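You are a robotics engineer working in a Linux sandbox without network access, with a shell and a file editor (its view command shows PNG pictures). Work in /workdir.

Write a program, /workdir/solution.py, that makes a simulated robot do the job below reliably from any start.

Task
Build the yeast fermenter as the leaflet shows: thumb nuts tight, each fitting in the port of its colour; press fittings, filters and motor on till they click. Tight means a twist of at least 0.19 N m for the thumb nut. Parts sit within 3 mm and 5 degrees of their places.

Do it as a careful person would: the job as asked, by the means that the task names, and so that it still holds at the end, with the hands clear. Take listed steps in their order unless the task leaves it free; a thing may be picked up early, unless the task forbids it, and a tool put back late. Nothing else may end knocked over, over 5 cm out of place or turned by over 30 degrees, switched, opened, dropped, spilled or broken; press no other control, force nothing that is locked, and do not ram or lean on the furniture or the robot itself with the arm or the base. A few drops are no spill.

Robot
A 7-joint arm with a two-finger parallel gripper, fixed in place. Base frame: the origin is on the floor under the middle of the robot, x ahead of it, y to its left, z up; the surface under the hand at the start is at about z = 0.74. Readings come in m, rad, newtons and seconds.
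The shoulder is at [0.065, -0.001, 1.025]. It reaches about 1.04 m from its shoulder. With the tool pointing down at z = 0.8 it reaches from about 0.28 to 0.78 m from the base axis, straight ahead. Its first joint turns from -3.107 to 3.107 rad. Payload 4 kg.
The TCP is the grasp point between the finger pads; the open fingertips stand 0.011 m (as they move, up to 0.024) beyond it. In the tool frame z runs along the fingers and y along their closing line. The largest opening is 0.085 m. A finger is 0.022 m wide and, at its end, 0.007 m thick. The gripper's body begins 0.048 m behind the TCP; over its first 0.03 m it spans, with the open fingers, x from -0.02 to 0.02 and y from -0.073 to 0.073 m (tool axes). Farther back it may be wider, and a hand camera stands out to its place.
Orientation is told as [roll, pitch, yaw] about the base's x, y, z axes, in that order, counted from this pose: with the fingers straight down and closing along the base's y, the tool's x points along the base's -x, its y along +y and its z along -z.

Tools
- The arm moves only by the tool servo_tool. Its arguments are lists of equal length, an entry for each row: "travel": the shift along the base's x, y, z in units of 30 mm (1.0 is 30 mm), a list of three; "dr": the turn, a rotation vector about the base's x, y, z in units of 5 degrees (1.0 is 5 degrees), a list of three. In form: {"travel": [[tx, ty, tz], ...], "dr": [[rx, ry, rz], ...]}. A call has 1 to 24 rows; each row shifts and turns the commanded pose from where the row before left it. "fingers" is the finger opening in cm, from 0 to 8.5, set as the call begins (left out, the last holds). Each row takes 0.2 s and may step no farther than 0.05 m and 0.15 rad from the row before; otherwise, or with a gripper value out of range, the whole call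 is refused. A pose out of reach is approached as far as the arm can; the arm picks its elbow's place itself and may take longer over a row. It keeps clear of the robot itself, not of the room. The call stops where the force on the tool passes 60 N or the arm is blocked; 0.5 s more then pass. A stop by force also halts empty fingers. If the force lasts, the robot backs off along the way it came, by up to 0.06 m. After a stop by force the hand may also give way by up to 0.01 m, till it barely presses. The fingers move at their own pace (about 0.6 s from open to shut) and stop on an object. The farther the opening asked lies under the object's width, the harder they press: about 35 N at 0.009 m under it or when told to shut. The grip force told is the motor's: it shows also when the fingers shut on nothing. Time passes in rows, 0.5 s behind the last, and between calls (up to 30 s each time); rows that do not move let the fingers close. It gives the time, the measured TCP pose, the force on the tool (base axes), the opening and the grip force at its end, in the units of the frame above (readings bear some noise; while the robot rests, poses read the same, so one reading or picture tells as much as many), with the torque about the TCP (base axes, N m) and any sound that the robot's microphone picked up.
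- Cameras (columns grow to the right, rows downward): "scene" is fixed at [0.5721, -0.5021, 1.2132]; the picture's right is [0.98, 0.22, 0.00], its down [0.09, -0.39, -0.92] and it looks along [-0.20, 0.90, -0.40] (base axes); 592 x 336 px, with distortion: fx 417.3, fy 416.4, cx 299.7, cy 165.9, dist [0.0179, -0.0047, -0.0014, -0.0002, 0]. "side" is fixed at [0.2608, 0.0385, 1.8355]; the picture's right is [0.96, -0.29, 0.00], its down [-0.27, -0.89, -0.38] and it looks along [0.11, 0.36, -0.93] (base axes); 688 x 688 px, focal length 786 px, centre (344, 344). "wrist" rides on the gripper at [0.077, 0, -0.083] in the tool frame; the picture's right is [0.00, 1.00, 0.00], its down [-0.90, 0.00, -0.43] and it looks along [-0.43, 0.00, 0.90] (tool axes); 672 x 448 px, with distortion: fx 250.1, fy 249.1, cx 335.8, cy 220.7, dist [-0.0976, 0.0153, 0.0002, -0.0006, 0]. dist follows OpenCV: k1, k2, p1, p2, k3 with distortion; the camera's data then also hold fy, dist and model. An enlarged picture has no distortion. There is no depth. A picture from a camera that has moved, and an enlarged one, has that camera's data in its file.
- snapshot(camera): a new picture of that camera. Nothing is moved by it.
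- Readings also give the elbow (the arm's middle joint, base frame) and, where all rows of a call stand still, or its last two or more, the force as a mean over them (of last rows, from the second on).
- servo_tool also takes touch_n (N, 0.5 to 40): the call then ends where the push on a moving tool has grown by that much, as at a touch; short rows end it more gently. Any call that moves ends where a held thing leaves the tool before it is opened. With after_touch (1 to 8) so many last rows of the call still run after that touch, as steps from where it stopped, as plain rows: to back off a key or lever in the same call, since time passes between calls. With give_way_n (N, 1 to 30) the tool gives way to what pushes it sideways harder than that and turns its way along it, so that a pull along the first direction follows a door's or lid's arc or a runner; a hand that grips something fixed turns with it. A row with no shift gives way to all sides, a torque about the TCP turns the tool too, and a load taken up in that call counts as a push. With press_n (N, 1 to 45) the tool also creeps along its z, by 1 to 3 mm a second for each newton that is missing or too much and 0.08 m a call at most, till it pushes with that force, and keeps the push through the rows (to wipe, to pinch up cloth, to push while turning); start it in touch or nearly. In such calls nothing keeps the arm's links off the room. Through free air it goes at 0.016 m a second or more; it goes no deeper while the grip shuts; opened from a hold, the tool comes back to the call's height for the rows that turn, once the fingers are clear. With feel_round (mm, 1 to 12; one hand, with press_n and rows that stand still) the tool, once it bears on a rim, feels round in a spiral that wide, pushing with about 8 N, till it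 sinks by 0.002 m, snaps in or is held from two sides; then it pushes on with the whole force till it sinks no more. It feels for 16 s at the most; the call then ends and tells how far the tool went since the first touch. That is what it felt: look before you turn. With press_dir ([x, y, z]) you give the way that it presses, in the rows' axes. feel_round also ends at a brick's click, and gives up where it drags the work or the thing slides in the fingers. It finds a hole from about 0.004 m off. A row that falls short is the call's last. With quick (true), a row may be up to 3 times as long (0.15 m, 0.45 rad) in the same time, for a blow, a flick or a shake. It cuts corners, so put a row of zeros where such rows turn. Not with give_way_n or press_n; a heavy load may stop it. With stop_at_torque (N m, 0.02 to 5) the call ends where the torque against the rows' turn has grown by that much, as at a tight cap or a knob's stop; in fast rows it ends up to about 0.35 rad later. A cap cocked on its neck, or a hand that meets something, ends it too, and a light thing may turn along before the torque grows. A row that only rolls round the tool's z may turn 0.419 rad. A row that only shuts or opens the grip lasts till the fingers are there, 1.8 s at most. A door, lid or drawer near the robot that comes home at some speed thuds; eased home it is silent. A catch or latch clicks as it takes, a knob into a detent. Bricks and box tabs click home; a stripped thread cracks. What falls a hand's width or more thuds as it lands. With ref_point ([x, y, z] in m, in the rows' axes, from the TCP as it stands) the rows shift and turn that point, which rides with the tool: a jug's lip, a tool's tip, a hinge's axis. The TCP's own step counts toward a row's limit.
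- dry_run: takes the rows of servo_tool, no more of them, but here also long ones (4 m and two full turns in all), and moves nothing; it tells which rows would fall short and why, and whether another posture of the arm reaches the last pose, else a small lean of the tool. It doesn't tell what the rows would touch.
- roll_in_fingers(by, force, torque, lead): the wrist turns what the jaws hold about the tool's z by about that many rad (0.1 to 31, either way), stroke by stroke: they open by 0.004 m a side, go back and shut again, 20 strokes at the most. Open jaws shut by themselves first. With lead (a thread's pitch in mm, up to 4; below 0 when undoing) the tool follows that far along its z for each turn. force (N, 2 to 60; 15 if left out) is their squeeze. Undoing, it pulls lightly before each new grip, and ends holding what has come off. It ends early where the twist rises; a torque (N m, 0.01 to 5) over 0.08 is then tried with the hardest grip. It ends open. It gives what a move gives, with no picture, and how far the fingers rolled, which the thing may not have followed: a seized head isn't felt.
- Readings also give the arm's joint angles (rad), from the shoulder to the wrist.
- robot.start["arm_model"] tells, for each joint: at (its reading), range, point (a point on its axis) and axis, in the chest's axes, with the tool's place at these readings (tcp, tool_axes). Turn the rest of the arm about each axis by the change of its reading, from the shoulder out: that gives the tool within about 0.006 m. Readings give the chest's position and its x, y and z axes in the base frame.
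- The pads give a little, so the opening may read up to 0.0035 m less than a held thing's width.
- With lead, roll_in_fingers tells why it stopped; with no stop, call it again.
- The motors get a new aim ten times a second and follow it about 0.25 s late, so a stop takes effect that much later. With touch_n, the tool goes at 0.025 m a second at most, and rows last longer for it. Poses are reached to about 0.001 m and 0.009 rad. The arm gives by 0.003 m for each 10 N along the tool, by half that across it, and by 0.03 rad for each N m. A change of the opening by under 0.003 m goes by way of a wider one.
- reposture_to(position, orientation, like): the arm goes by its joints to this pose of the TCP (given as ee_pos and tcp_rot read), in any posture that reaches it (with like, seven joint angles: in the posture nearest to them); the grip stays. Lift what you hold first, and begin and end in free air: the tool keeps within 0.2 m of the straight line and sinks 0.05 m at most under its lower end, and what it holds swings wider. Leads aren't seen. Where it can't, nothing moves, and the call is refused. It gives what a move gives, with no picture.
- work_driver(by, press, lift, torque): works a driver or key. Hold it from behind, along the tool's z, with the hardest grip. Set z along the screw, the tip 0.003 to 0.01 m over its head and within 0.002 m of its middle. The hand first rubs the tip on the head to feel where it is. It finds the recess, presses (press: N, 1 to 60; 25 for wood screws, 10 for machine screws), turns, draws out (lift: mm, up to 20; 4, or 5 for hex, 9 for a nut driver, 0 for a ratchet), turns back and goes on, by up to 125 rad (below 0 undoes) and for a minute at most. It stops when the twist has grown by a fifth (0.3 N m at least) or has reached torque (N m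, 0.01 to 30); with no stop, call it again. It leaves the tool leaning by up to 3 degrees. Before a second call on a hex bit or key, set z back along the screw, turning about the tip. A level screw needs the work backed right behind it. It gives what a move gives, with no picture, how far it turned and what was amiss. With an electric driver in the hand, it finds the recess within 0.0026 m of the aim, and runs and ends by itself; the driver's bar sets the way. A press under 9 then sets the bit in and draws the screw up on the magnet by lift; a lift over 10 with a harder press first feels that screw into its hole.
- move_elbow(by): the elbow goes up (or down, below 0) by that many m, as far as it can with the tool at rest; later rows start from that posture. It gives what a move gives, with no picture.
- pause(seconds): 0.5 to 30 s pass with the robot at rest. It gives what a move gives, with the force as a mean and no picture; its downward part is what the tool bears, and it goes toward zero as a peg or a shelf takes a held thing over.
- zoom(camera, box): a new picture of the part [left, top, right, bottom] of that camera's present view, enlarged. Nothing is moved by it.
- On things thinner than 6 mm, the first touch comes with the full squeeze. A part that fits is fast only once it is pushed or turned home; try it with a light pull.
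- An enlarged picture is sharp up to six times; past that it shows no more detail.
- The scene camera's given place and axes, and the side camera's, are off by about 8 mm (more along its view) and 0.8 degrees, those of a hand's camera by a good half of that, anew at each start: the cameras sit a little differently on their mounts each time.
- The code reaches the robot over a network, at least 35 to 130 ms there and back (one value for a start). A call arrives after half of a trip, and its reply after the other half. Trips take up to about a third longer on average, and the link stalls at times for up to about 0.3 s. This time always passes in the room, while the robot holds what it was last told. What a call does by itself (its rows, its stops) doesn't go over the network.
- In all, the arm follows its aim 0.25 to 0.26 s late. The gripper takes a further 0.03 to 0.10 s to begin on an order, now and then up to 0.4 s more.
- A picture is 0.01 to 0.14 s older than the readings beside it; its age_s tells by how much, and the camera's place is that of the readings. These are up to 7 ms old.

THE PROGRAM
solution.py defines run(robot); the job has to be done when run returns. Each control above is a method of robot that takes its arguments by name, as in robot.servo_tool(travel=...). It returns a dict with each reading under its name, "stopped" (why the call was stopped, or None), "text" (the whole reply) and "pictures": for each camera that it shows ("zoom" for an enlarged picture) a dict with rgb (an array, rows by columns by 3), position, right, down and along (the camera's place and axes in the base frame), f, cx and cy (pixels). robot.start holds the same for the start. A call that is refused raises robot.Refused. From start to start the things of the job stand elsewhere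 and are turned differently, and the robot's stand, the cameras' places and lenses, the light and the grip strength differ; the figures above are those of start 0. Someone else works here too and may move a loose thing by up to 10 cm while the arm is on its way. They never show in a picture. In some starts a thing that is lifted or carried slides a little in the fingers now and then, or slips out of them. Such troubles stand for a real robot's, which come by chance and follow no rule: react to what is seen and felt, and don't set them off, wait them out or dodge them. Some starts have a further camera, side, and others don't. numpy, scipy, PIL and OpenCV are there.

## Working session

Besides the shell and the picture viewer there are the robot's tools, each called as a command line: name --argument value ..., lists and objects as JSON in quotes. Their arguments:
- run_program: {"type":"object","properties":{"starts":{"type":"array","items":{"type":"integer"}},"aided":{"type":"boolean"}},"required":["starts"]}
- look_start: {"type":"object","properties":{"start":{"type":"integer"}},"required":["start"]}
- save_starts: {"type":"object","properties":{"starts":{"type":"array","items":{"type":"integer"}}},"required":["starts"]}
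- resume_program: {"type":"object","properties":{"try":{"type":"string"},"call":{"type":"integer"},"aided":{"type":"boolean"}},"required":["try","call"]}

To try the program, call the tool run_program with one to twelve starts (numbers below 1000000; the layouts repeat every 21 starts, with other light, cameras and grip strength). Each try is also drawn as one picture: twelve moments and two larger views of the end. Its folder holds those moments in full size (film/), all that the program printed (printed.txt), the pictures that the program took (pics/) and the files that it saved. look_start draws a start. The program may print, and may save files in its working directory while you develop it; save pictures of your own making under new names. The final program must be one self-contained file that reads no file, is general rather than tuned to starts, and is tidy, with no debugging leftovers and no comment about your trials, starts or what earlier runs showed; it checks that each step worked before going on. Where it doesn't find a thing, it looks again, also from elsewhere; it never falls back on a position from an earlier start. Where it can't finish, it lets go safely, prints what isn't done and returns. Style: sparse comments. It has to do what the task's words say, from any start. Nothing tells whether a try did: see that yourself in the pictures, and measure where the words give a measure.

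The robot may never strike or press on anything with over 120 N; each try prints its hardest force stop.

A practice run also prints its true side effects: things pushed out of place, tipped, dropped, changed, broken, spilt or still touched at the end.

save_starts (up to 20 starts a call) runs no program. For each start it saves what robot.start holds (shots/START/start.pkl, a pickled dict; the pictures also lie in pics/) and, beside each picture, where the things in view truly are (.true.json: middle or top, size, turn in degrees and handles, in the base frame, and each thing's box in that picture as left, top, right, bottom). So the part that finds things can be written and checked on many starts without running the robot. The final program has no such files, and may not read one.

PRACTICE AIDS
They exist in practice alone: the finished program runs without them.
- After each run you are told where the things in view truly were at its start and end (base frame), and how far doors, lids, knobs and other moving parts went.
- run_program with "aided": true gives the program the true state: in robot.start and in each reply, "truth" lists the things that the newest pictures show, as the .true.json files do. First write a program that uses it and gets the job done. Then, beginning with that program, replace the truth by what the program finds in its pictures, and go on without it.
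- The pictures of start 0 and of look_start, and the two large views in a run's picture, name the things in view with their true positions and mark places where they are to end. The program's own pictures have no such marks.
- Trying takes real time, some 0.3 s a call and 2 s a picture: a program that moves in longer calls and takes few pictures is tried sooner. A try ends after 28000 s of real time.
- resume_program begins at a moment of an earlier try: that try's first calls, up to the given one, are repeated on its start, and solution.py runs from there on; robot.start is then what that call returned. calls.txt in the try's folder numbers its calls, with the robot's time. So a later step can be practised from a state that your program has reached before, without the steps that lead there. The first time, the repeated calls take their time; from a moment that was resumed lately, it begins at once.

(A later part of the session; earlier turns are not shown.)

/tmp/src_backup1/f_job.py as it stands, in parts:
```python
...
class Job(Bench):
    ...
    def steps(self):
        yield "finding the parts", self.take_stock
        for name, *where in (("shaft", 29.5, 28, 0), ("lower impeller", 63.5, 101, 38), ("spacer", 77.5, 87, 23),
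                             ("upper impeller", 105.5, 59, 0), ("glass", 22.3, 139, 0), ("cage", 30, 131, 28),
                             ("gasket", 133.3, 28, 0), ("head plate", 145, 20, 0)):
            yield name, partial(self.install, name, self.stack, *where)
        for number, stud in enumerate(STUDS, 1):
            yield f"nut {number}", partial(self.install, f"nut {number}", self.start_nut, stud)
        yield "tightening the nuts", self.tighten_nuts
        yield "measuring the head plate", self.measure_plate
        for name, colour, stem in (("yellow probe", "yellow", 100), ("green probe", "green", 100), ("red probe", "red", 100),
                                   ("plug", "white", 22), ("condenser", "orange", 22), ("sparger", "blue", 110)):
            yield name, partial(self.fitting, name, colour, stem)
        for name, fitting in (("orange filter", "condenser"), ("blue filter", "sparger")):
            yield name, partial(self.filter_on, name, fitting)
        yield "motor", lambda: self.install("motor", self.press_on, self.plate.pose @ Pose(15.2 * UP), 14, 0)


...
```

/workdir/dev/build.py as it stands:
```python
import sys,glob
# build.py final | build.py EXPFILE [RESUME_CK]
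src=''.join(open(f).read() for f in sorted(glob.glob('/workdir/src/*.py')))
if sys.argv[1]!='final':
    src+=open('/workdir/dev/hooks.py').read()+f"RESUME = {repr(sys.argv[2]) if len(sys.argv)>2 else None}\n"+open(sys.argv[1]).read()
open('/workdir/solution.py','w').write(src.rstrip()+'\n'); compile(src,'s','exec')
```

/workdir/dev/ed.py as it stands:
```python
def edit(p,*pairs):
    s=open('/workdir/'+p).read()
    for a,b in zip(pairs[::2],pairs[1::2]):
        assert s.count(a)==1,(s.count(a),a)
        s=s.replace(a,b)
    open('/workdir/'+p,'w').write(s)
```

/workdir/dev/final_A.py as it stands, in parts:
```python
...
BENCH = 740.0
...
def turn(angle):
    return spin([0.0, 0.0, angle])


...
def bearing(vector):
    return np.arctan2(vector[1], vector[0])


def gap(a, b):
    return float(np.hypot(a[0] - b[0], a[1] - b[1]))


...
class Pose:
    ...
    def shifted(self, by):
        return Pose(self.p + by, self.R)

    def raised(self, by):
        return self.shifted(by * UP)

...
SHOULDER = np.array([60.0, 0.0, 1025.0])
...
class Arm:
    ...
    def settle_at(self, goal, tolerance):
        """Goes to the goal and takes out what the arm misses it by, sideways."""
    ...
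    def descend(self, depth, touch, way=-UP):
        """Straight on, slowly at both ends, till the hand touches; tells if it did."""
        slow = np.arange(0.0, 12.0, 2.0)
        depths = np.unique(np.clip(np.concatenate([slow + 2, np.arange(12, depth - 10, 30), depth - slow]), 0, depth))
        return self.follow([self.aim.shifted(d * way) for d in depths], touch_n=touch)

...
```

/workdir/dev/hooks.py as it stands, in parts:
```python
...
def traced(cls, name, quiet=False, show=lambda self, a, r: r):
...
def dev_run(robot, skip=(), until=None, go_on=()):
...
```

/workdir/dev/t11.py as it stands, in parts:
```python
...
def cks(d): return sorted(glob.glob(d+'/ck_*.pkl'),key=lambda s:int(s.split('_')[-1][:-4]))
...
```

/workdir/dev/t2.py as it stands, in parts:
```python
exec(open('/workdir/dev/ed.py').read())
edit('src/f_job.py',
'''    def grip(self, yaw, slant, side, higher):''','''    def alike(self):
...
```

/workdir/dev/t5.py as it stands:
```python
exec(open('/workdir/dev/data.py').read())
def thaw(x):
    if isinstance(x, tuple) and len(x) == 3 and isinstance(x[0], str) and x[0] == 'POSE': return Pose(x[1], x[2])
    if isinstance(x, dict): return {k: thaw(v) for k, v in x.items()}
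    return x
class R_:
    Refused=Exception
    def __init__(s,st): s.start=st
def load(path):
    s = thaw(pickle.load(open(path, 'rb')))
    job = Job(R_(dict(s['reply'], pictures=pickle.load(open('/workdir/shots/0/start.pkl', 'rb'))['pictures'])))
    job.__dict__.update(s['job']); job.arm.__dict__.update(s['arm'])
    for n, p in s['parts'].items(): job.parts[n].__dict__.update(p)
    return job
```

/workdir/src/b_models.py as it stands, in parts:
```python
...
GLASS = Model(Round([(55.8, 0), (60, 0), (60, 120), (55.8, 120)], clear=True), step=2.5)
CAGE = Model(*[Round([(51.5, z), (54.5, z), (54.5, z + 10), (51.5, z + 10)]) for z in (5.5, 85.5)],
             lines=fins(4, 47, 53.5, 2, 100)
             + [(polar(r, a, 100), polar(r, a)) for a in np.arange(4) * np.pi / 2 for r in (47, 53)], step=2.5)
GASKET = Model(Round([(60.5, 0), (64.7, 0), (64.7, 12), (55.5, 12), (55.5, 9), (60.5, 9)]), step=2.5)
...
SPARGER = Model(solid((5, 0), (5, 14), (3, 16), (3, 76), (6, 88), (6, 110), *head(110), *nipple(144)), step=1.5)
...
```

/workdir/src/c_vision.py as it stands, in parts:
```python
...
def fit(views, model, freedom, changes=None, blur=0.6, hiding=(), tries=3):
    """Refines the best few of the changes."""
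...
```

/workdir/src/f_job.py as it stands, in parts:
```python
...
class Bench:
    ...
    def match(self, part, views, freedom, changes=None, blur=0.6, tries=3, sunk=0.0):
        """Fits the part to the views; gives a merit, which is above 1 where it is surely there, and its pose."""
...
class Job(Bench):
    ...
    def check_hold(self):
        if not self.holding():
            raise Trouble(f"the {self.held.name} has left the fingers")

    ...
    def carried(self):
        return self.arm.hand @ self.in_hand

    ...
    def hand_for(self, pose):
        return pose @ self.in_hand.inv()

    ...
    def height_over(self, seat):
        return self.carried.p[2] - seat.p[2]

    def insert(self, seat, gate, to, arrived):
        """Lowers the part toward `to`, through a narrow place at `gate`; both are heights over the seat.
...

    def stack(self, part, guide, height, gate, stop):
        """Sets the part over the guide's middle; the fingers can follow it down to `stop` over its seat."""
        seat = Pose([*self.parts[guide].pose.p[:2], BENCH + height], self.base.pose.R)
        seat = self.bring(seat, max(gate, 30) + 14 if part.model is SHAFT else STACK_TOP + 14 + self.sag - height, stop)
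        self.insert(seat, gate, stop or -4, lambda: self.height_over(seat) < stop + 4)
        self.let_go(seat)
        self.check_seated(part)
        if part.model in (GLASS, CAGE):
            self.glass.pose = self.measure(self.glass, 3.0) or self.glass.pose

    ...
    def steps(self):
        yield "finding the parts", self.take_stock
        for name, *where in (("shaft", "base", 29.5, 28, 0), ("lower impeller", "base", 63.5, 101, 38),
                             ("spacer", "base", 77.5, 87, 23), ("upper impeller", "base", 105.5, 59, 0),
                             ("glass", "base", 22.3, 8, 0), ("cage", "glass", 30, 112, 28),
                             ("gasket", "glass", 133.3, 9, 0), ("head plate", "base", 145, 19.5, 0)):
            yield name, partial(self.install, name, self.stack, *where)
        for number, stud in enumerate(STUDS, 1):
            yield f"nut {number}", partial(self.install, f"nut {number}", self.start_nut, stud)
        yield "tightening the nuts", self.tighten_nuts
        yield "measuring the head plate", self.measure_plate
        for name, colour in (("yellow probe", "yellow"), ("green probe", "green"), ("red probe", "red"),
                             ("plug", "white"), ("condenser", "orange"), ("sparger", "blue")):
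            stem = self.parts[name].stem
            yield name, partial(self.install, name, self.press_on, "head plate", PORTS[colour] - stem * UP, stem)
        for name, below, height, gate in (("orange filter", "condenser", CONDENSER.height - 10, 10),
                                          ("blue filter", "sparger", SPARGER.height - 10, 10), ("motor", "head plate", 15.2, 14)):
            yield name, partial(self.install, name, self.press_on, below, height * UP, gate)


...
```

View /workdir/runs/028_start147/film.png

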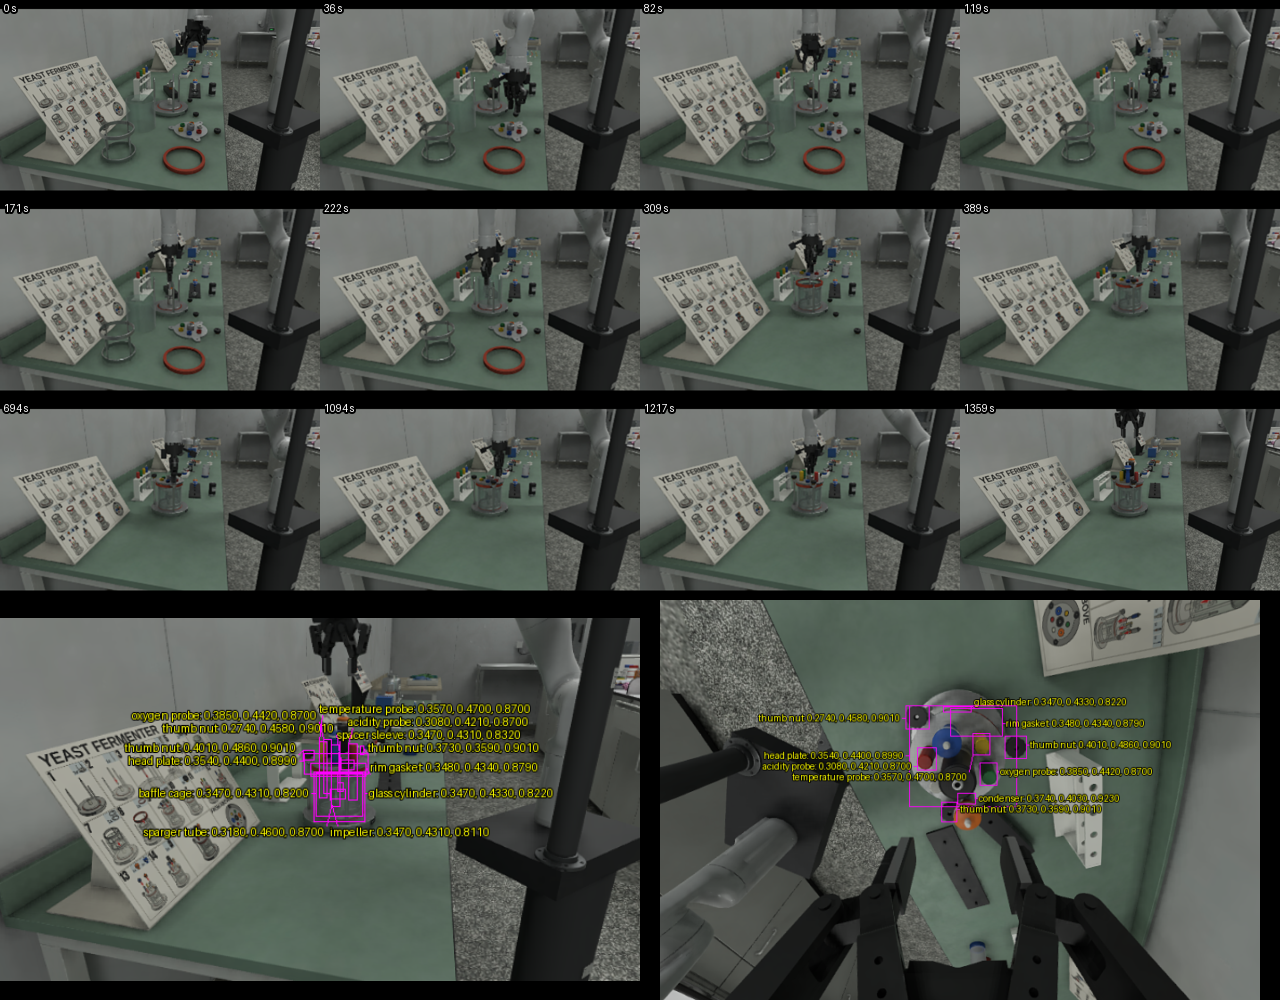

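```bash
cd /workdir && cat > dev/ends.py <<'EOF'
import cv2,glob,sys,numpy as np
ims=[]
for d in sorted(glob.glob(f'runs/{sys.argv[1]}_start*')):
    f=sorted(glob.glob(d+'/pics/*.png'),key=lambda s:int(s.split('/')[-1].split('_')[0]))[-1]
    im=cv2.resize(cv2.imread(f),(480,320)); im=(255*(im/255.)**0.7).astype(np.uint8)
    cv2.putText(im,d.split('start')[1],(5,20),0,0.7,(0,255,255),2); ims.append(im)
while len(ims)%3: ims.append(0*ims[0])
cv2.imwrite('dev/o.png',np.vstack([np.hstack(ims[i:i+3]) for i in range(0,len(ims),3)]))
EOF
python3 dev/ends.py 028; for d in runs/02[345]*; do echo -n "${d:5} "; grep -E "measure_held GLASS|measure GLASS|measure_held GASKET|measure GASKET|^ insert|^== " $d/log.txt | awk '/^== /{t=$3} (t=="glass"||t=="gasket") && /insert/{printf "%s %s %s %s %s %s| ", t,$3,$4,$5,$6,$7}'; echo; done | head -40
```

```text
023_start100 glass miss=[-0.78 -0.11] lean=0.3  | gasket miss=[ 1.5 -1.13] lean=0.1 | 
023_start101 glass miss=[-0.26 0.79] lean=0.1  | gasket miss=[0.53 0.6 ] lean=0.2 | 
023_start102 glass miss=[-0.78 -0.03] lean=0.1  | gasket miss=[-0.4 -0.15] lean=0.4  | 
023_start103 glass miss=[0.09 0.45] lean=0.1  | gasket miss=[-0.08 -0.08] lean=0.2  | 
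023_start104 glass miss=[0.19 0.2 ] lean=0.2 | gasket miss=[-0.81 0.18] lean=0.2  | 
023_start105 glass miss=[ 0.44 -0.89] lean=0.2 | gasket miss=[-0.05 0.48] lean=0.1  | 
023_start106 glass miss=[-0.5 -0.49] lean=0.0  | gasket miss=[-0.69 -0.45] lean=0.2  | 
023_start107 glass miss=[-0.89 -0.27] lean=0.0  | gasket miss=[ 0.46 -0.39] lean=0.6 | 
023_start108 glass miss=[ 0.18 -0.47] lean=0.1 | gasket miss=[ 0.02 -0.33] lean=0.1 | 
023_start109 glass miss=[0.61 0.24] lean=0.2  | gasket miss=[-0.21 0.36] lean=0.3  | 
023_start110 glass miss=[0.44 1.53] lean=0.2  | gasket miss=[ 0.26 -1.43] lean=0.2 | 
023_start111 glass miss=[-0.9 0.29] lean=0.3  | gasket miss=[0.28 0.14] lean=0.2  | 
024_start112 glass miss=[-0.07 -0.11] lean=0.1  | gasket miss=[ 0.77 -0.43] lean=0.1 | 
024_start113 glass miss=[-0.17 0.56] lean=0.2  | gasket miss=[0.38 0.23] lean=0.3  | 
024_start114 glass miss=[0.33 0.25] lean=0.2  | gasket miss=[ 0.76 -0.47] lean=0.2 | 
024_start115 glass miss=[0.38 1.91] lean=0.3  | gasket miss=[-1.64 0.62] lean=0.6  | 
024_start116 glass miss=[-0. 0.61] lean=0.1  | gasket miss=[ 0.65 -0.29] lean=0.2 | 
024_start117 glass miss=[ 0.43 -0.18] lean=0.2 | gasket miss=[0.25 0.48] lean=0.3  | 
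024_start118 glass miss=[-0.12 0.09] lean=0.2  | gasket miss=[-0.42 0.07] lean=0.1  | 
024_start119 glass miss=[-0.81 0.35] lean=0.2  | gasket miss=[-0.37 -0.35] lean=0.3  | 
024_start120 glass miss=[-0.33 -0.07] lean=0.1  | gasket miss=[0.42 0.7 ] lean=0.2 | 
024_start121 glass miss=[-0.31 0.78] lean=0.2  | gasket miss=[-0.22 0.43] lean=0.1  | 
024_start122 glass miss=[-0.38 -0.15] lean=0.4  | gasket miss=[ 1.02 -0.17] lean=0.2 | 
024_start123 
025_start124 glass miss=[0.14 0.6 ] lean=0.1 | gasket miss=[0.68 0.45] lean=0.3  | 
025_start125 glass miss=[-0.19 0.08] lean=0.1  | gasket miss=[ 0.49 -0.33] lean=0.2 | 
025_start126 glass miss=[ 0.13 -0.6 ] lean=0.2| gasket miss=[ 1.59 -0.66] lean=0.1 | 
025_start127 glass miss=[0.49 0.08] lean=0.2  | gasket miss=[0.38 0.03] lean=0.1  | 
025_start128 glass miss=[-0.3 -1.63] lean=0.2  | gasket miss=[ 1.14 -0.42] lean=0.1 | 
025_start129 glass miss=[-0.5 -0.76] lean=0.3  | gasket miss=[-0.26 0.94] lean=0.1  | 
025_start130 glass miss=[0.14 0.62] lean=0.2  | gasket miss=[-0.42 0.45] lean=0.1  | 
025_start131 glass miss=[-1.12 -0.24] lean=0.3  | gasket miss=[0.45 0.14] lean=0.2  | 
025_start132 gasket miss=[-0.38 -1.68] lean=0.2  | 
025_start133 glass miss=[-0.71 0.09] lean=0.3  | gasket miss=[0.77 0.62] lean=0.2  | 
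025_start134 glass miss=[-1.01 0.7 ] lean=0.2 | gasket miss=[-0.54 0.53] lean=0.3  | 
025_start135 glass miss=[-0.07 0.67] lean=0.3  | gasket miss=[0.05 0.26] lean=0.3  | 
```

View /workdir/dev/o.png

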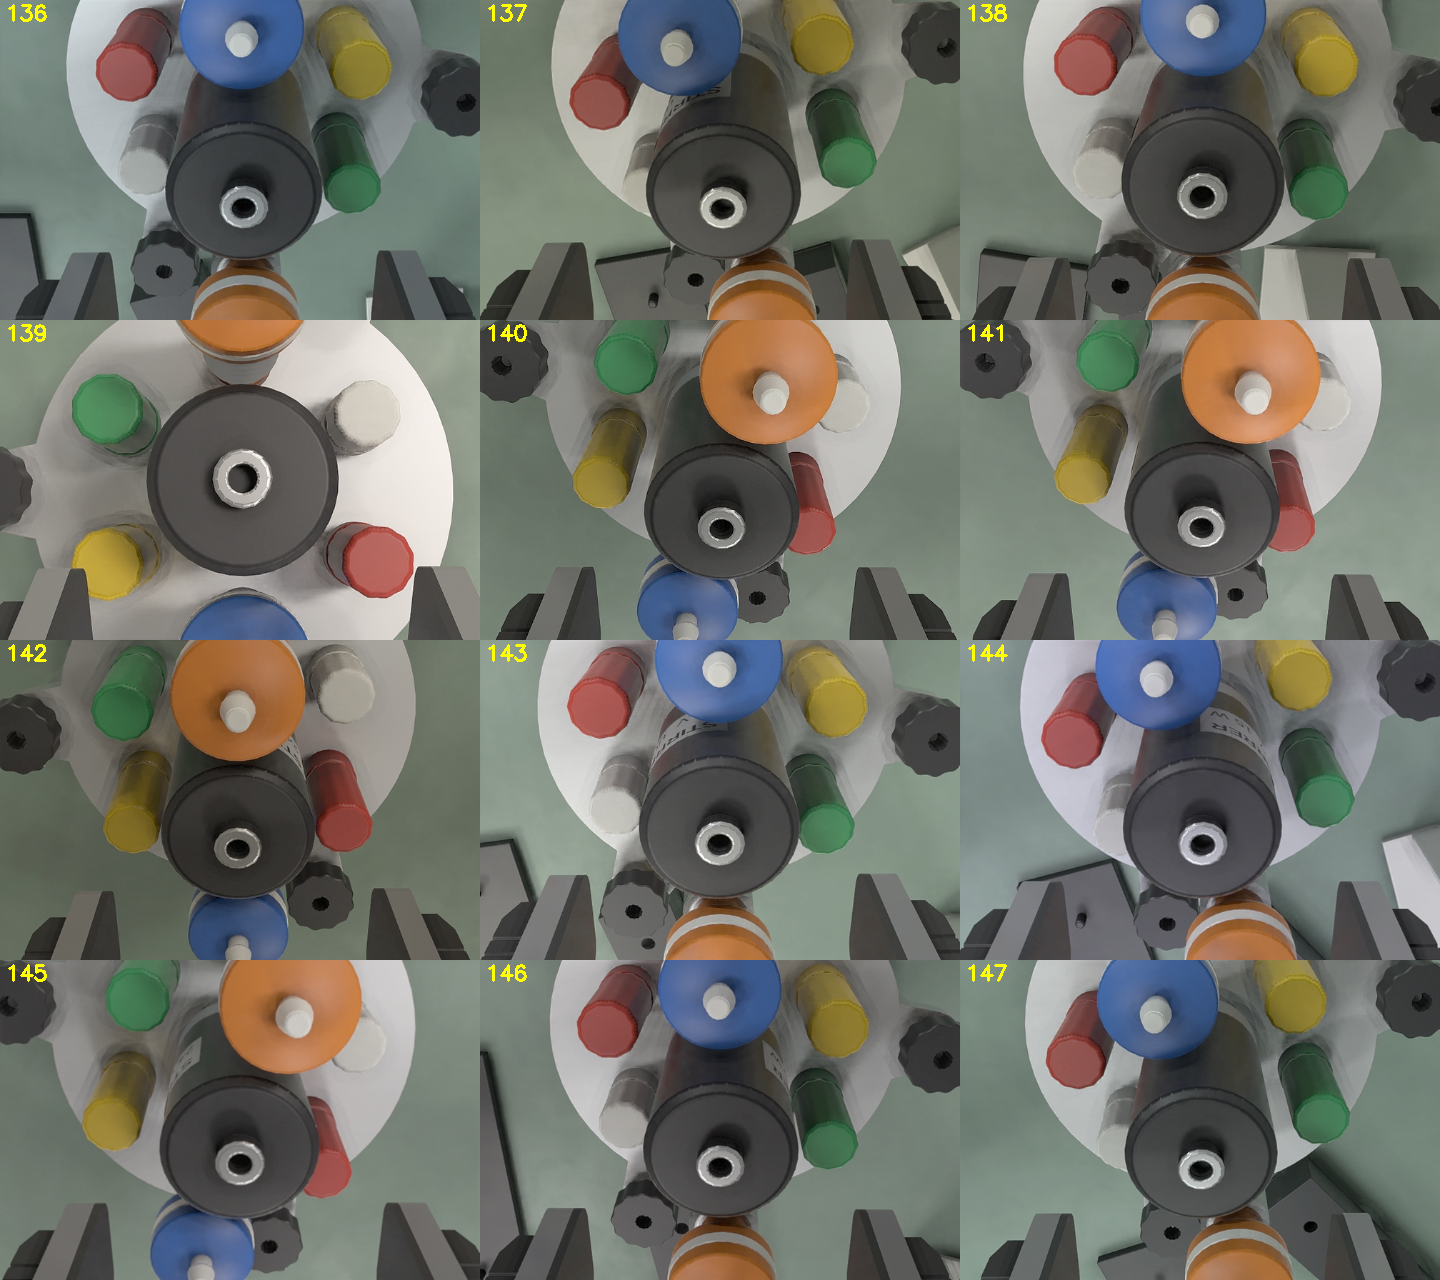

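```bash
cd /workdir && cat > dev/t16.py <<'EOF'
exec(open('/workdir/dev/t11.py').read())
v=lambda s: np.array(s.split(),float)
for d in sorted(sum((glob.glob(f'runs/{p}*') for p in sys.argv[1:]),[])):
    C={pickle.load(open(c,'rb'))['tag']:c for c in cks(d)}
    if 'gasket' not in C: continue
    job=load(C['gasket']); b=job.base.pose.p; R=turn(-bearing(b-SHOULDER))[:2,:2]; tag=None; out={}
    for l in open(d+'/log.txt'):
        if l.startswith('== '): tag=l.split(None,2)[2].strip()
        if tag in('glass','cage','gasket'):
            if m:=re.match(r' insert \w+ \S+ miss=\[(.*?)\]',l): out[tag[:3]+'miss']=R@v(m[1])
            if m:=re.match(r'  fit@\d+ measure (\w+) (\S+) at=\[(.*?)\].*?(?:err=\[(.*?)\].*)?$',l):
                if v(m[3])[2]>750: out[m[1][:3]+'@'+tag[:3]]=R@(v(m[3])-b)[:2]
                if v(m[3])[2]>750 and m[4] and m[1]==tag.upper(): out['e'+tag[:3]]=R@v(m[4])[:2]
    keys=['glamiss','GLA@gla','egla','GLA@cag','CAG@cag','gasmiss','GAS@gas','egas']
    if d.endswith('00') or d==sorted(glob.glob(f'runs/{sys.argv[1]}*'))[0]: print('    ',''.join(f'{k:>11}' for k in keys))
    print(d[-3:],' '.join(f'{out[k][0]:5.1f}{out[k][1]:5.1f}' if k in out else ' '*10 for k in keys))
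EOF
python3 dev/t16.py 023 024 025; sed -n '/== .* glass/,/== .* cage/p' runs/025_start128/log.txt | cut -c1-170 | tail -18
```

```text
         glamiss    GLA@gla       egla    GLA@cag    CAG@cag    gasmiss    GAS@gas       egas
100             -0.1  1.0  -0.0  0.2   1.1  0.1   0.5  0.5              1.6 -1.5  -0.1  0.3
101              0.2  0.8   0.1 -0.1   0.4  0.5   0.4  0.0              0.5  0.9  -0.4 -0.5
102             -0.2  0.1   1.0  0.1  -0.6  0.2  -0.2 -0.1             -1.0 -0.0   0.2 -0.0
103              0.7 -0.3  -0.0 -0.1   0.8  0.2   0.1  0.9             -0.4  1.6  -0.4 -0.4
104              0.5 -0.8  -0.5 -0.2   0.3  0.1   1.7  0.5             -0.2  0.5  -0.5  0.3
105              0.2 -0.5   0.3  0.1   0.0 -0.8  -0.6 -1.7              0.8 -0.7  -0.4  0.1
106             -0.2  0.2  -0.0  0.2   0.3  0.4   0.0  0.2             -0.3  0.3  -0.3 -0.6
107             -0.4  0.9   0.1  0.6  -0.3  1.1  -0.5  1.7             -0.0  0.9  -0.2 -0.2
108              0.2 -0.0   0.2  0.2   1.0 -0.2   0.8  0.8              0.9 -0.2   0.1 -0.5
109              0.9  0.0   0.2 -0.3   0.8 -0.2   0.1  0.8              1.1  0.3   0.4  0.0
110             -0.1  1.4   0.1  0.5  -0.5  0.6  -0.5 -0.5              0.2 -0.4   0.2 -0.3
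111             -0.0 -0.1   0.5 -0.5  -0.2  0.2  -0.2  0.0             -0.1 -0.2  -0.1  0.3
112              0.4  0.1  -0.3 -0.2   0.4  0.6   0.9  0.7              0.8  0.8  -0.5 -0.3
113              0.4  0.8   0.4 -0.4   0.5  0.4  -0.2  0.9              0.5  0.6  -0.3  0.6
114              0.3  1.1   0.0  0.2   0.5  1.0   0.3  1.8              1.1  0.7  -0.2 -0.1
115             -0.7  0.5  13.8  4.4              0.5  0.2             -3.1  0.1 -55.3-18.9
116              0.5  0.1   0.4  0.3   0.9  0.2  -0.7  0.3              1.0  0.0   0.2 -0.4
117              0.2 -0.6   0.2 -0.6  -0.3  0.2  -0.0 -0.6              0.1  0.7  -0.1 -0.3
118              0.8 -0.5  -0.3 -0.4   0.7  0.1   0.8  0.3              0.4  0.5  -0.1 -0.2
119             -0.4 -0.4   0.6 -0.6   0.0 -0.4  -0.2 -0.0             -0.5 -1.1  -0.4  0.7
120              0.3  0.7   0.2  0.7   0.5  0.9   1.4  1.4              0.9  1.6  -0.4 -0.3
121              0.3  0.9   0.3 -0.5   0.7  1.0  -1.3  1.4              0.8  1.2   0.1  0.6
122              0.5  0.3   0.5 -0.3   0.4 -0.1  -0.2 -0.9              0.5 -0.5  -0.0 -0.3
124              0.1  0.2              0.7  0.6   1.1 -0.0              1.2  0.1           
125              0.0 -0.2              0.0 -0.3   0.1 -1.6              0.5 -1.0           
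126             -0.4 -0.6             -0.1 -0.4   0.2 -1.7              0.1 -2.1           
127              0.4  0.1              0.3  0.2  -0.3  1.4              0.4 -0.0           
128             -0.6 -1.3             -0.5 -0.9  -0.7 -0.4             -0.3 -1.7           
129              0.3  0.2              0.4  0.2   1.3  0.7              0.6  1.0           
130              0.0  0.3              0.8  0.2   1.2  1.1              0.9  0.7           
131             -0.4  0.2              0.1  0.8  -1.3  1.5              0.7  0.4           
132              0.3 -0.2             -2.8  1.8   0.9 -3.2              2.1 -4.2           
133              0.3 -0.1              0.5 -0.2   0.5 -1.3             -0.2  0.1           
134             -0.1  0.4              0.1  0.5  -0.7  1.6             -0.4  0.9           
135              0.7  1.2              1.6  0.2   0.6  1.6              1.5  0.6           
  #114 t=231/521 servo1 {'fingers': 0.0} p=[385.8, 602.2, 859.6] F=[-0.21, -0.09, 0.34] T=[0.1, -0.08, 0.04] w=5.2/41 j3,7=0.1,-0.3  
  #115 t=232/522 servo1  p=[386.1, 601.6, 874.7] F=[-0.3, 0.1, -3.8] T=[-0.14, -0.13, -0.03] w=5.2/41 j3,7=0.1,-0.3  
 pick glass slant=0 tilt=0
 choose roll=0.1 tilt=0 room=8.3 reach=141
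  #116 t=237/531 servo23  p=[495.0, 357.0, 1038.3] F=[-0.01, -0.04, -3.6] T=[-0.14, -0.15, 0.01] w=5.2/41 j3,7=0.1,0.1  
  fit@117 measure_held GLASS 0.69 at=[455.14 396.99 918.06] d=[-0.22  1.22 -0.49] r=[ 0.32 -0.1  -0.4 ] 
  #118 t=245/544 servo15 {'touch_n': 8} p=[495.1, 357.0, 908.1] F=[0.9, -1.0, -3.4] T=[-0.17, -0.11, -0.04] w=5.2/41 j3,7=0.1,0.1  
  #119 t=246/547 servo3  p=[495.0, 358.2, 892.3] F=[-0.15, 0.33, -4.21] T=[-0.18, -0.14, -0.02] w=5.2/41 j3,7=0.1,0.1  
  #120 t=247/549 servo3  p=[493.7, 355.4, 892.3] F=[-0.04, -0.05, -4.02] T=[-0.15, -0.19, -0.03] w=5.2/41 j3,7=0.1,0.1  
  #121 t=251/558 servo12 {'touch_n': 5} p=[493.5, 354.0, 881.8] F=[-0.1, -0.3, -2.9] T=[-0.04, -0.13, -0.02] w=5.2/41 j3,7=0.1,0.1 stopped in row 12: the force on the too
 insert -0.2 miss=[-0.3  -1.63] lean=0.2
  #122 t=252/560 servo1 {'fingers': 2.0} p=[493.6, 354.1, 882.0] F=[0.21, -0.05, -0.54] T=[0.0, -0.02, 0.04] w=20.0/0 j3,7=0.1,0.1  
  #123 t=254/562 servo6  p=[492.7, 353.5, 936.8] F=[0.06, -0.21, 0.24] T=[-0.01, 0.01, -0.03] w=20.0/0 j3,7=0.1,0.1  
  fit@124 measure GLASS 0.79 at=[453.4  394.89 762.19] d=[ 0.47 -1.38 -0.11] r=[0. 0. 0.] 
   merit 2.63
  fit@125 measure GLASS 0.73 at=[453.42 394.87 762.3 ] d=[ 0.48 -1.39  0.  ] r=[0. 0. 0.] 
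   merit 2.42
== 125 cage
```

```bash
cd /workdir && python3 - <<'EOF'
import sys; sys.path.insert(0,'/workdir/dev')
from ed import edit
edit('src/f_job.py',
'''    def stack(self, part, guide, height, gate, stop):
        """Sets the part over the guide's middle; the fingers can follow it down to `stop` over its seat."""
        seat = Pose([*self.parts[guide].pose.p[:2], BENCH + height], self.base.pose.R)
''','''    def centre_on(self, seat):
        """Lifts a part that has play in its seat a little, and sets it down anew, till it lies in the middle."""
        for _ in range(4):
            if gap(self.carried.p, seat.p) < 0.8:
                return
            self.arm.settle_at(self.hand_for(seat.raised(2)), 0.5)
            self.arm.descend(6, 5)
            self.check_hold()

    def stack(self, part, height, gate, stop):
        """Sets the part over the base's middle; the fingers can follow it down to `stop` over its seat."""
        seat = self.base.pose.raised(height)
        if toward_glass := {CAGE: 1.0, GASKET: 0.5}.get(part.model):
            seat = seat.shifted(toward_glass * (self.glass.pose.p - seat.p) * [1, 1, 0])
''',
'''lambda: self.height_over(seat) < stop + 4)
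''','''lambda: self.height_over(seat) < stop + 4)
        if part.model in (GLASS, GASKET):
            self.centre_on(seat)
''',
'''        for name, *where in (("shaft", "base", 29.5, 28, 0), ("lower impeller", "base", 63.5, 101, 38),
                             ("spacer", "base", 77.5, 87, 23), ("upper impeller", "base", 105.5, 59, 0),
                             ("glass", "base", 22.3, 8, 0), ("cage", "glass", 30, 112, 28),
                             ("gasket", "glass", 133.3, 9, 0), ("head plate", "base", 145, 19.5, 0)):
''','''        for name, *where in (("shaft", 29.5, 28, 0), ("lower impeller", 63.5, 101, 38), ("spacer", 77.5, 87, 23),
                             ("upper impeller", 105.5, 59, 0), ("glass", 22.3, 8, 0), ("cage", 30, 112, 28),
                             ("gasket", 133.3, 9, 0), ("head plate", 145, 19.5, 0)):
''',
'''("blue filter", "sparger", SPARGER.height - 10, 10), ("motor", "head plate", 15.2, 14)):''',
'''("blue filter", "sparger", SPARGER.height - 10, 10),
                                          ("motor", "head plate", 15.2, 14)):''')
EOF
cat > dev/exp15.py <<'EOF'
traced(Job, 'centre_on', False, lambda s, a, r: f'{s.height_over(a[0]):.1f} miss={(s.carried.p - a[0].p)[:2]}')
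def run(robot):
    dev_run(robot, skip=('lower', 'spacer', 'upper'), until='gasket')
EOF
python3 dev/build.py dev/exp15.py
```

```text
(no output)
```

run_program --starts '[147,143,140,128,126,100,110,135]' --aided true

```text
start 147: the program ran to its end; ended at 215 s after 117 calls; force stops 0; side effects: none; picture: runs/029_start147/film.png
truly, at the start (base frame, m): stirrer shaft middle [0.497, 0.311, 0.811], turned -17.0 degrees; impeller middle [0.44, 0.197, 0.755], turned -40.0 degrees; impeller middle [0.502, 0.146, 0.755], turned -40.0 degrees; spacer sleeve middle [0.548, 0.108, 0.762], turned -40.0 degrees; glass cylinder middle [0.264, 0.624, 0.8], turned 78.0 degrees; baffle cage middle [0.12, 0.773, 0.79], turned -152.0 degrees; rim gasket middle [-0.019, 0.613, 0.746], turned 8.0 degrees; head plate middle [0.129, 0.486, 0.754], turned -45.0 degrees; thumb nut middle [0.381, 0.279, 0.748], turned 121.0 degrees; thumb nut middle [0.218, 0.37, 0.748], turned -42.0 degrees; thumb nut middle [0.052, 0.401, 0.748], turned -41.0 degrees; acidity probe middle [0.57, 0.494, 0.829], turned -44.0 degrees; oxygen probe middle [0.606, 0.459, 0.829], turned -44.0 degrees; temperature probe middle [0.642, 0.424, 0.829], turned -44.0 degrees; sparger tube middle [0.677, 0.389, 0.829], turned -44.0 degrees; condenser middle [0.549, 0.294, 0.792], turned -17.0 degrees
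truly, at the end (base frame, m): stirrer shaft middle [0.347, 0.431, 0.837], turned 12.0 degrees; impeller middle [0.44, 0.197, 0.755], turned -40.0 degrees; impeller middle [0.502, 0.146, 0.755], turned -40.0 degrees; spacer sleeve middle [0.548, 0.108, 0.762], turned -40.0 degrees; glass cylinder middle [0.347, 0.43, 0.822], turned 49.0 degrees; baffle cage middle [0.347, 0.431, 0.82], turned -134.0 degrees; rim gasket middle [0.348, 0.432, 0.879], turned -20.0 degrees; head plate middle [0.129, 0.486, 0.754], turned -45.0 degrees; thumb nut middle [0.381, 0.279, 0.748], turned 121.0 degrees; thumb nut middle [0.218, 0.37, 0.748], turned -42.0 degrees; thumb nut middle [0.052, 0.401, 0.748], turned -41.0 degrees; acidity probe middle [0.57, 0.494, 0.829], turned -44.0 degrees; oxygen probe middle [0.606, 0.459, 0.829], turned -44.0 degrees; temperature probe middle [0.642, 0.424, 0.829], turned -44.0 degrees; sparger tube middle [0.677, 0.389, 0.829], turned -44.0 degrees; condenser middle [0.549, 0.294, 0.792], turned -17.0 degrees
END 309s cpu 30 []

start 143: the program ran to its end; ended at 212 s after 111 calls; force stops 0; side effects: none; picture: runs/029_start143/film.png
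truly, at the start (base frame, m): stirrer shaft middle [0.451, 0.261, 0.811], turned -28.0 degrees; impeller middle [0.346, 0.195, 0.755], turned -37.0 degrees; impeller middle [0.41, 0.147, 0.755], turned -37.0 degrees; spacer sleeve middle [0.458, 0.111, 0.762], turned -37.0 degrees; glass cylinder middle [0.298, 0.657, 0.8], turned -144.0 degrees; baffle cage middle [0.147, 0.721, 0.79], turned 134.0 degrees; rim gasket middle [-0.039, 0.673, 0.746], turned -110.0 degrees; head plate middle [0.11, 0.506, 0.754], turned -30.0 degrees; thumb nut middle [0.495, 0.507, 0.748], turned 148.0 degrees; thumb nut middle [0.234, 0.562, 0.748], turned 29.0 degrees; thumb nut middle [0.199, 0.363, 0.748], turned -83.0 degrees; acidity probe middle [0.63, 0.392, 0.829], turned -49.0 degrees; oxygen probe middle [0.663, 0.354, 0.829], turned -49.0 degrees; temperature probe middle [0.696, 0.317, 0.829], turned -49.0 degrees; sparger tube middle [0.729, 0.279, 0.829], turned -49.0 degrees; condenser middle [0.499, 0.236, 0.792], turned -28.0 degrees
truly, at the end (base frame, m): stirrer shaft middle [0.346, 0.431, 0.837], turned 2.0 degrees; impeller middle [0.346, 0.195, 0.755], turned -37.0 degrees; impeller middle [0.41, 0.147, 0.755], turned -37.0 degrees; spacer sleeve middle [0.458, 0.111, 0.762], turned -37.0 degrees; glass cylinder middle [0.347, 0.431, 0.822], turned 169.0 degrees; baffle cage middle [0.347, 0.432, 0.82], turned -136.0 degrees; rim gasket middle [0.346, 0.431, 0.879], turned 175.0 degrees; head plate middle [0.11, 0.506, 0.754], turned -30.0 degrees; thumb nut middle [0.495, 0.507, 0.748], turned 148.0 degrees; thumb nut middle [0.234, 0.562, 0.748], turned 29.0 degrees; thumb nut middle [0.199, 0.363, 0.748], turned -83.0 degrees; acidity probe middle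 [0.63, 0.392, 0.829], turned -49.0 degrees; oxygen probe middle [0.663, 0.354, 0.829], turned -49.0 degrees; temperature probe middle [0.696, 0.317, 0.829], turned -49.0 degrees; sparger tube middle [0.729, 0.279, 0.829], turned -49.0 degrees; condenser middle [0.499, 0.236, 0.792], turned -28.0 degrees
END 332s cpu 30 []

start 140: the program ran to its end; ended at 229 s after 122 calls; force stops 0; side effects: none; picture: runs/029_start140/film.png
truly, at the start (base frame, m): stirrer shaft middle [0.514, -0.182, 0.811], turned -78.0 degrees; impeller middle [0.363, -0.231, 0.755], turned -76.0 degrees; impeller middle [0.382, -0.309, 0.755], turned -76.0 degrees; spacer sleeve middle [0.396, -0.367, 0.762], turned -76.0 degrees; glass cylinder middle [0.55, 0.191, 0.8], turned 98.0 degrees; baffle cage middle [0.569, 0.394, 0.79], turned -40.0 degrees; rim gasket middle [0.389, 0.434, 0.746], turned 114.0 degrees; head plate middle [0.374, 0.238, 0.754], turned -98.0 degrees; thumb nut middle [0.376, -0.108, 0.748], turned 60.0 degrees; thumb nut middle [0.638, -0.046, 0.748], turned -120.0 degrees; thumb nut middle [0.282, -0.039, 0.748], turned -143.0 degrees; acidity probe middle [0.706, -0.139, 0.829], turned -108.0 degrees; oxygen probe middle [0.691, -0.186, 0.829], turned -108.0 degrees; temperature probe middle [0.675, -0.234, 0.829], turned -108.0 degrees; sparger tube middle [0.659, -0.281, 0.829], turned -108.0 degrees; condenser middle [0.525, -0.236, 0.792], turned -78.0 degrees
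truly, at the end (base frame, m): stirrer shaft middle [0.5, 0.01, 0.837], turned -63.0 degrees; impeller middle [0.363, -0.231, 0.755], turned -76.0 degrees; impeller middle [0.382, -0.309, 0.755], turned -76.0 degrees; spacer sleeve middle [0.396, -0.367, 0.762], turned -76.0 degrees; glass cylinder middle [0.5, 0.009, 0.822], turned 82.0 degrees; baffle cage middle [0.501, 0.011, 0.82], turned 1.0 degrees; rim gasket middle [0.5, 0.009, 0.879], turned 40.0 degrees; head plate middle [0.374, 0.238, 0.754], turned -98.0 degrees; thumb nut middle [0.376, -0.108, 0.748], turned 60.0 degrees; thumb nut middle [0.638, -0.046, 0.748], turned -120.0 degrees; thumb nut middle [0.282, -0.039, 0.748], turned -143.0 degrees; acidity probe middle [0.706, -0.139, 0.829], turned -108.0 degrees; oxygen probe middle [0.691, -0.186, 0.829], turned -108.0 degrees; temperature probe middle [0.675, -0.234, 0.829], turned -108.0 degrees; sparger tube middle [0.659, -0.281, 0.829], turned -108.0 degrees; condenser middle [0.525, -0.236, 0.792], turned -78.0 degrees
END 345s cpu 35 []

start 128: the program ran to its end; ended at 225 s after 114 calls; force stops 0; side effects: none; picture: runs/029_start128/film.png
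truly, at the start (base frame, m): stirrer shaft middle [0.542, 0.279, 0.811], turned -37.0 degrees; impeller middle [0.466, 0.202, 0.755], turned -45.0 degrees; impeller middle [0.523, 0.146, 0.755], turned -45.0 degrees; spacer sleeve middle [0.565, 0.103, 0.762], turned -45.0 degrees; glass cylinder middle [0.345, 0.643, 0.8], turned 135.0 degrees; baffle cage middle [0.223, 0.733, 0.79], turned -56.0 degrees; rim gasket middle [0.069, 0.622, 0.746], turned -46.0 degrees; head plate middle [0.223, 0.485, 0.754], turned -39.0 degrees; thumb nut middle [0.378, 0.154, 0.748], turned 79.0 degrees; thumb nut middle [0.373, 0.543, 0.748], turned 50.0 degrees; thumb nut middle [0.381, 0.236, 0.748], turned -78.0 degrees; acidity probe middle [0.624, 0.366, 0.829], turned -44.0 degrees; oxygen probe middle [0.66, 0.331, 0.829], turned -44.0 degrees; temperature probe middle [0.696, 0.296, 0.829], turned -44.0 degrees; sparger tube middle [0.731, 0.261, 0.829], turned -44.0 degrees; condenser middle [0.586, 0.246, 0.792], turned -37.0 degrees
truly, at the end (base frame, m): stirrer shaft middle [0.453, 0.396, 0.837], turned -21.0 degrees; impeller middle [0.466, 0.202, 0.755], turned -45.0 degrees; impeller middle [0.523, 0.146, 0.755], turned -45.0 degrees; spacer sleeve middle [0.565, 0.103, 0.762], turned -45.0 degrees; glass cylinder middle [0.453, 0.397, 0.822], turned 88.0 degrees; baffle cage middle [0.452, 0.397, 0.82], turned 135.0 degrees; rim gasket middle [0.453, 0.396, 0.879], turned -107.0 degrees; head plate middle [0.223, 0.485, 0.754], turned -39.0 degrees; thumb nut middle [0.378, 0.154, 0.748], turned 79.0 degrees; thumb nut middle [0.373, 0.543, 0.748], turned 50.0 degrees; thumb nut middle [0.381, 0.236, 0.748], turned -78.0 degrees; acidity probe middle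 [0.624, 0.366, 0.829], turned -44.0 degrees; oxygen probe middle [0.66, 0.331, 0.829], turned -44.0 degrees; temperature probe middle [0.696, 0.296, 0.829], turned -44.0 degrees; sparger tube middle [0.731, 0.261, 0.829], turned -44.0 degrees; condenser middle [0.586, 0.246, 0.792], turned -37.0 degrees
END 342s cpu 33 []

start 126: the program ran to its end; ended at 223 s after 121 calls; force stops 0; side effects: none; picture: runs/029_start126/film.png
truly, at the start (base frame, m): stirrer shaft middle [0.497, 0.311, 0.811], turned -17.0 degrees; impeller middle [0.44, 0.197, 0.755], turned -40.0 degrees; impeller middle [0.502, 0.147, 0.755], turned -40.0 degrees; spacer sleeve middle [0.548, 0.108, 0.762], turned -40.0 degrees; glass cylinder middle [0.264, 0.624, 0.8], turned 78.0 degrees; baffle cage middle [0.119, 0.773, 0.79], turned -152.0 degrees; rim gasket middle [-0.019, 0.613, 0.746], turned 8.0 degrees; head plate middle [0.129, 0.486, 0.754], turned -45.0 degrees; thumb nut middle [0.381, 0.279, 0.748], turned 121.0 degrees; thumb nut middle [0.218, 0.37, 0.748], turned -42.0 degrees; thumb nut middle [0.052, 0.401, 0.748], turned -41.0 degrees; acidity probe middle [0.57, 0.494, 0.829], turned -44.0 degrees; oxygen probe middle [0.606, 0.459, 0.829], turned -44.0 degrees; temperature probe middle [0.641, 0.424, 0.829], turned -44.0 degrees; sparger tube middle [0.677, 0.39, 0.829], turned -44.0 degrees; condenser middle [0.549, 0.294, 0.792], turned -17.0 degrees
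truly, at the end (base frame, m): stirrer shaft middle [0.346, 0.431, 0.837], turned 12.0 degrees; impeller middle [0.44, 0.197, 0.755], turned -40.0 degrees; impeller middle [0.502, 0.147, 0.755], turned -40.0 degrees; spacer sleeve middle [0.548, 0.108, 0.762], turned -40.0 degrees; glass cylinder middle [0.347, 0.431, 0.822], turned 53.0 degrees; baffle cage middle [0.348, 0.432, 0.82], turned -135.0 degrees; rim gasket middle [0.348, 0.432, 0.879], turned -19.0 degrees; head plate middle [0.129, 0.486, 0.754], turned -45.0 degrees; thumb nut middle [0.381, 0.279, 0.748], turned 121.0 degrees; thumb nut middle [0.218, 0.37, 0.748], turned -42.0 degrees; thumb nut middle [0.052, 0.401, 0.748], turned -41.0 degrees; acidity probe middle [0.57, 0.494, 0.829], turned -44.0 degrees; oxygen probe middle [0.606, 0.459, 0.829], turned -44.0 degrees; temperature probe middle [0.641, 0.424, 0.829], turned -44.0 degrees; sparger tube middle [0.677, 0.39, 0.829], turned -44.0 degrees; condenser middle [0.549, 0.294, 0.792], turned -17.0 degrees
END 338s cpu 30 []

start 100: the program ran to its end; ended at 225 s after 125 calls; force stops 0; side effects: none; picture: runs/029_start100/film.png
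truly, at the start (base frame, m): stirrer shaft middle [0.622, 0.178, 0.811], turned -68.0 degrees; impeller middle [0.491, 0.063, 0.755], turned -36.0 degrees; impeller middle [0.556, 0.016, 0.755], turned -36.0 degrees; spacer sleeve middle [0.604, -0.02, 0.762], turned -36.0 degrees; glass cylinder middle [0.356, 0.498, 0.8], turned 56.0 degrees; baffle cage middle [0.212, 0.663, 0.79], turned 134.0 degrees; rim gasket middle [0.03, 0.517, 0.746], turned 113.0 degrees; head plate middle [0.207, 0.37, 0.754], turned -33.0 degrees; thumb nut middle [0.577, 0.386, 0.748], turned -135.0 degrees; thumb nut middle [0.54, 0.235, 0.748], turned 73.0 degrees; thumb nut middle [0.498, -0.06, 0.748], turned -148.0 degrees; acidity probe middle [0.657, 0.35, 0.829], turned -33.0 degrees; oxygen probe middle [0.699, 0.323, 0.829], turned -33.0 degrees; temperature probe middle [0.741, 0.296, 0.829], turned -33.0 degrees; sparger tube middle [0.783, 0.268, 0.829], turned -33.0 degrees; condenser middle [0.643, 0.127, 0.792], turned -68.0 degrees
truly, at the end (base frame, m): stirrer shaft middle [0.452, 0.325, 0.837], turned -38.0 degrees; impeller middle [0.491, 0.063, 0.755], turned -36.0 degrees; impeller middle [0.556, 0.016, 0.755], turned -36.0 degrees; spacer sleeve middle [0.604, -0.02, 0.762], turned -36.0 degrees; glass cylinder middle [0.453, 0.326, 0.822], turned 42.0 degrees; baffle cage middle [0.452, 0.326, 0.82], turned 135.0 degrees; rim gasket middle [0.453, 0.326, 0.879], turned 84.0 degrees; head plate middle [0.207, 0.37, 0.754], turned -33.0 degrees; thumb nut middle [0.577, 0.386, 0.748], turned -135.0 degrees; thumb nut middle [0.54, 0.235, 0.748], turned 73.0 degrees; thumb nut middle [0.498, -0.06, 0.748], turned -148.0 degrees; acidity probe middle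 [0.657, 0.35, 0.829], turned -33.0 degrees; oxygen probe middle [0.699, 0.323, 0.829], turned -33.0 degrees; temperature probe middle [0.741, 0.296, 0.829], turned -33.0 degrees; sparger tube middle [0.783, 0.268, 0.829], turned -33.0 degrees; condenser middle [0.643, 0.127, 0.792], turned -68.0 degrees
END 344s cpu 32 []

start 110: the program ran to its end; ended at 228 s after 126 calls; force stops 0; side effects: none; picture: runs/029_start110/film.png
truly, at the start (base frame, m): stirrer shaft middle [0.479, -0.315, 0.811], turned -93.0 degrees; impeller middle [0.376, -0.275, 0.755], turned -89.0 degrees; impeller middle [0.378, -0.355, 0.755], turned -89.0 degrees; spacer sleeve middle [0.379, -0.415, 0.762], turned -89.0 degrees; glass cylinder middle [0.573, 0.094, 0.8], turned 77.0 degrees; baffle cage middle [0.579, 0.269, 0.79], turned 66.0 degrees; rim gasket middle [0.395, 0.332, 0.746], turned -32.0 degrees; head plate middle [0.368, 0.131, 0.754], turned -98.0 degrees; thumb nut middle [0.303, -0.04, 0.748], turned -101.0 degrees; thumb nut middle [0.285, -0.355, 0.748], turned -56.0 degrees; thumb nut middle [0.331, -0.144, 0.748], turned -2.0 degrees; acidity probe middle [0.58, -0.289, 0.829], turned -85.0 degrees; oxygen probe middle [0.584, -0.339, 0.829], turned -85.0 degrees; temperature probe middle [0.588, -0.389, 0.829], turned -85.0 degrees; sparger tube middle [0.593, -0.439, 0.829], turned -85.0 degrees; condenser middle [0.476, -0.37, 0.792], turned -93.0 degrees
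truly, at the end (base frame, m): stirrer shaft middle [0.5, -0.09, 0.837], turned -77.0 degrees; impeller middle [0.376, -0.275, 0.755], turned -89.0 degrees; impeller middle [0.378, -0.355, 0.755], turned -89.0 degrees; spacer sleeve middle [0.379, -0.415, 0.762], turned -89.0 degrees; glass cylinder middle [0.499, -0.09, 0.822], turned 62.0 degrees; baffle cage middle [0.5, -0.091, 0.82], turned 90.0 degrees; rim gasket middle [0.5, -0.089, 0.879], turned -94.0 degrees; head plate middle [0.368, 0.131, 0.754], turned -98.0 degrees; thumb nut middle [0.303, -0.04, 0.748], turned -101.0 degrees; thumb nut middle [0.285, -0.355, 0.748], turned -56.0 degrees; thumb nut middle [0.331, -0.144, 0.748], turned -2.0 degrees; acidity probe middle [0.58, -0.289, 0.829], turned -85.0 degrees; oxygen probe middle [0.584, -0.339, 0.829], turned -85.0 degrees; temperature probe middle [0.588, -0.389, 0.829], turned -85.0 degrees; sparger tube middle [0.593, -0.439, 0.829], turned -85.0 degrees; condenser middle [0.476, -0.37, 0.792], turned -93.0 degrees
END 344s cpu 33 []

start 135: the program ran to its end; ended at 232 s after 123 calls; force stops 0; side effects: none; picture: runs/029_start135/film.png
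truly, at the start (base frame, m): stirrer shaft middle [0.457, -0.134, 0.811], turned -97.0 degrees; impeller middle [0.365, -0.115, 0.755], turned -90.0 degrees; impeller middle [0.365, -0.195, 0.755], turned -90.0 degrees; spacer sleeve middle [0.365, -0.255, 0.762], turned -90.0 degrees; glass cylinder middle [0.603, 0.269, 0.8], turned 55.0 degrees; baffle cage middle [0.511, 0.471, 0.79], turned 64.0 degrees; rim gasket middle [0.345, 0.438, 0.746], turned -91.0 degrees; head plate middle [0.403, 0.255, 0.754], turned -92.0 degrees; thumb nut middle [0.274, 0.19, 0.748], turned -44.0 degrees; thumb nut middle [0.365, 0.05, 0.748], turned -53.0 degrees; thumb nut middle [0.373, -0.013, 0.748], turned -105.0 degrees; acidity probe middle [0.581, -0.096, 0.829], turned -62.0 degrees; oxygen probe middle [0.605, -0.14, 0.829], turned -62.0 degrees; temperature probe middle [0.629, -0.184, 0.829], turned -62.0 degrees; sparger tube middle [0.653, -0.228, 0.829], turned -62.0 degrees; condenser middle [0.45, -0.188, 0.792], turned -97.0 degrees
truly, at the end (base frame, m): stirrer shaft middle [0.5, 0.06, 0.837], turned -67.0 degrees; impeller middle [0.365, -0.115, 0.755], turned -90.0 degrees; impeller middle [0.365, -0.195, 0.755], turned -90.0 degrees; spacer sleeve middle [0.365, -0.255, 0.762], turned -90.0 degrees; glass cylinder middle [0.5, 0.061, 0.822], turned 23.0 degrees; baffle cage middle [0.501, 0.062, 0.82], turned 89.0 degrees; rim gasket middle [0.5, 0.06, 0.879], turned -165.0 degrees; head plate middle [0.403, 0.255, 0.754], turned -92.0 degrees; thumb nut middle [0.274, 0.19, 0.748], turned -44.0 degrees; thumb nut middle [0.365, 0.05, 0.748], turned -53.0 degrees; thumb nut middle [0.373, -0.013, 0.748], turned -105.0 degrees; acidity probe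 middle [0.581, -0.096, 0.829], turned -62.0 degrees; oxygen probe middle [0.605, -0.14, 0.829], turned -62.0 degrees; temperature probe middle [0.629, -0.184, 0.829], turned -62.0 degrees; sparger tube middle [0.653, -0.228, 0.829], turned -62.0 degrees; condenser middle [0.45, -0.188, 0.792], turned -97.0 degrees
END 339s cpu 32 []
```

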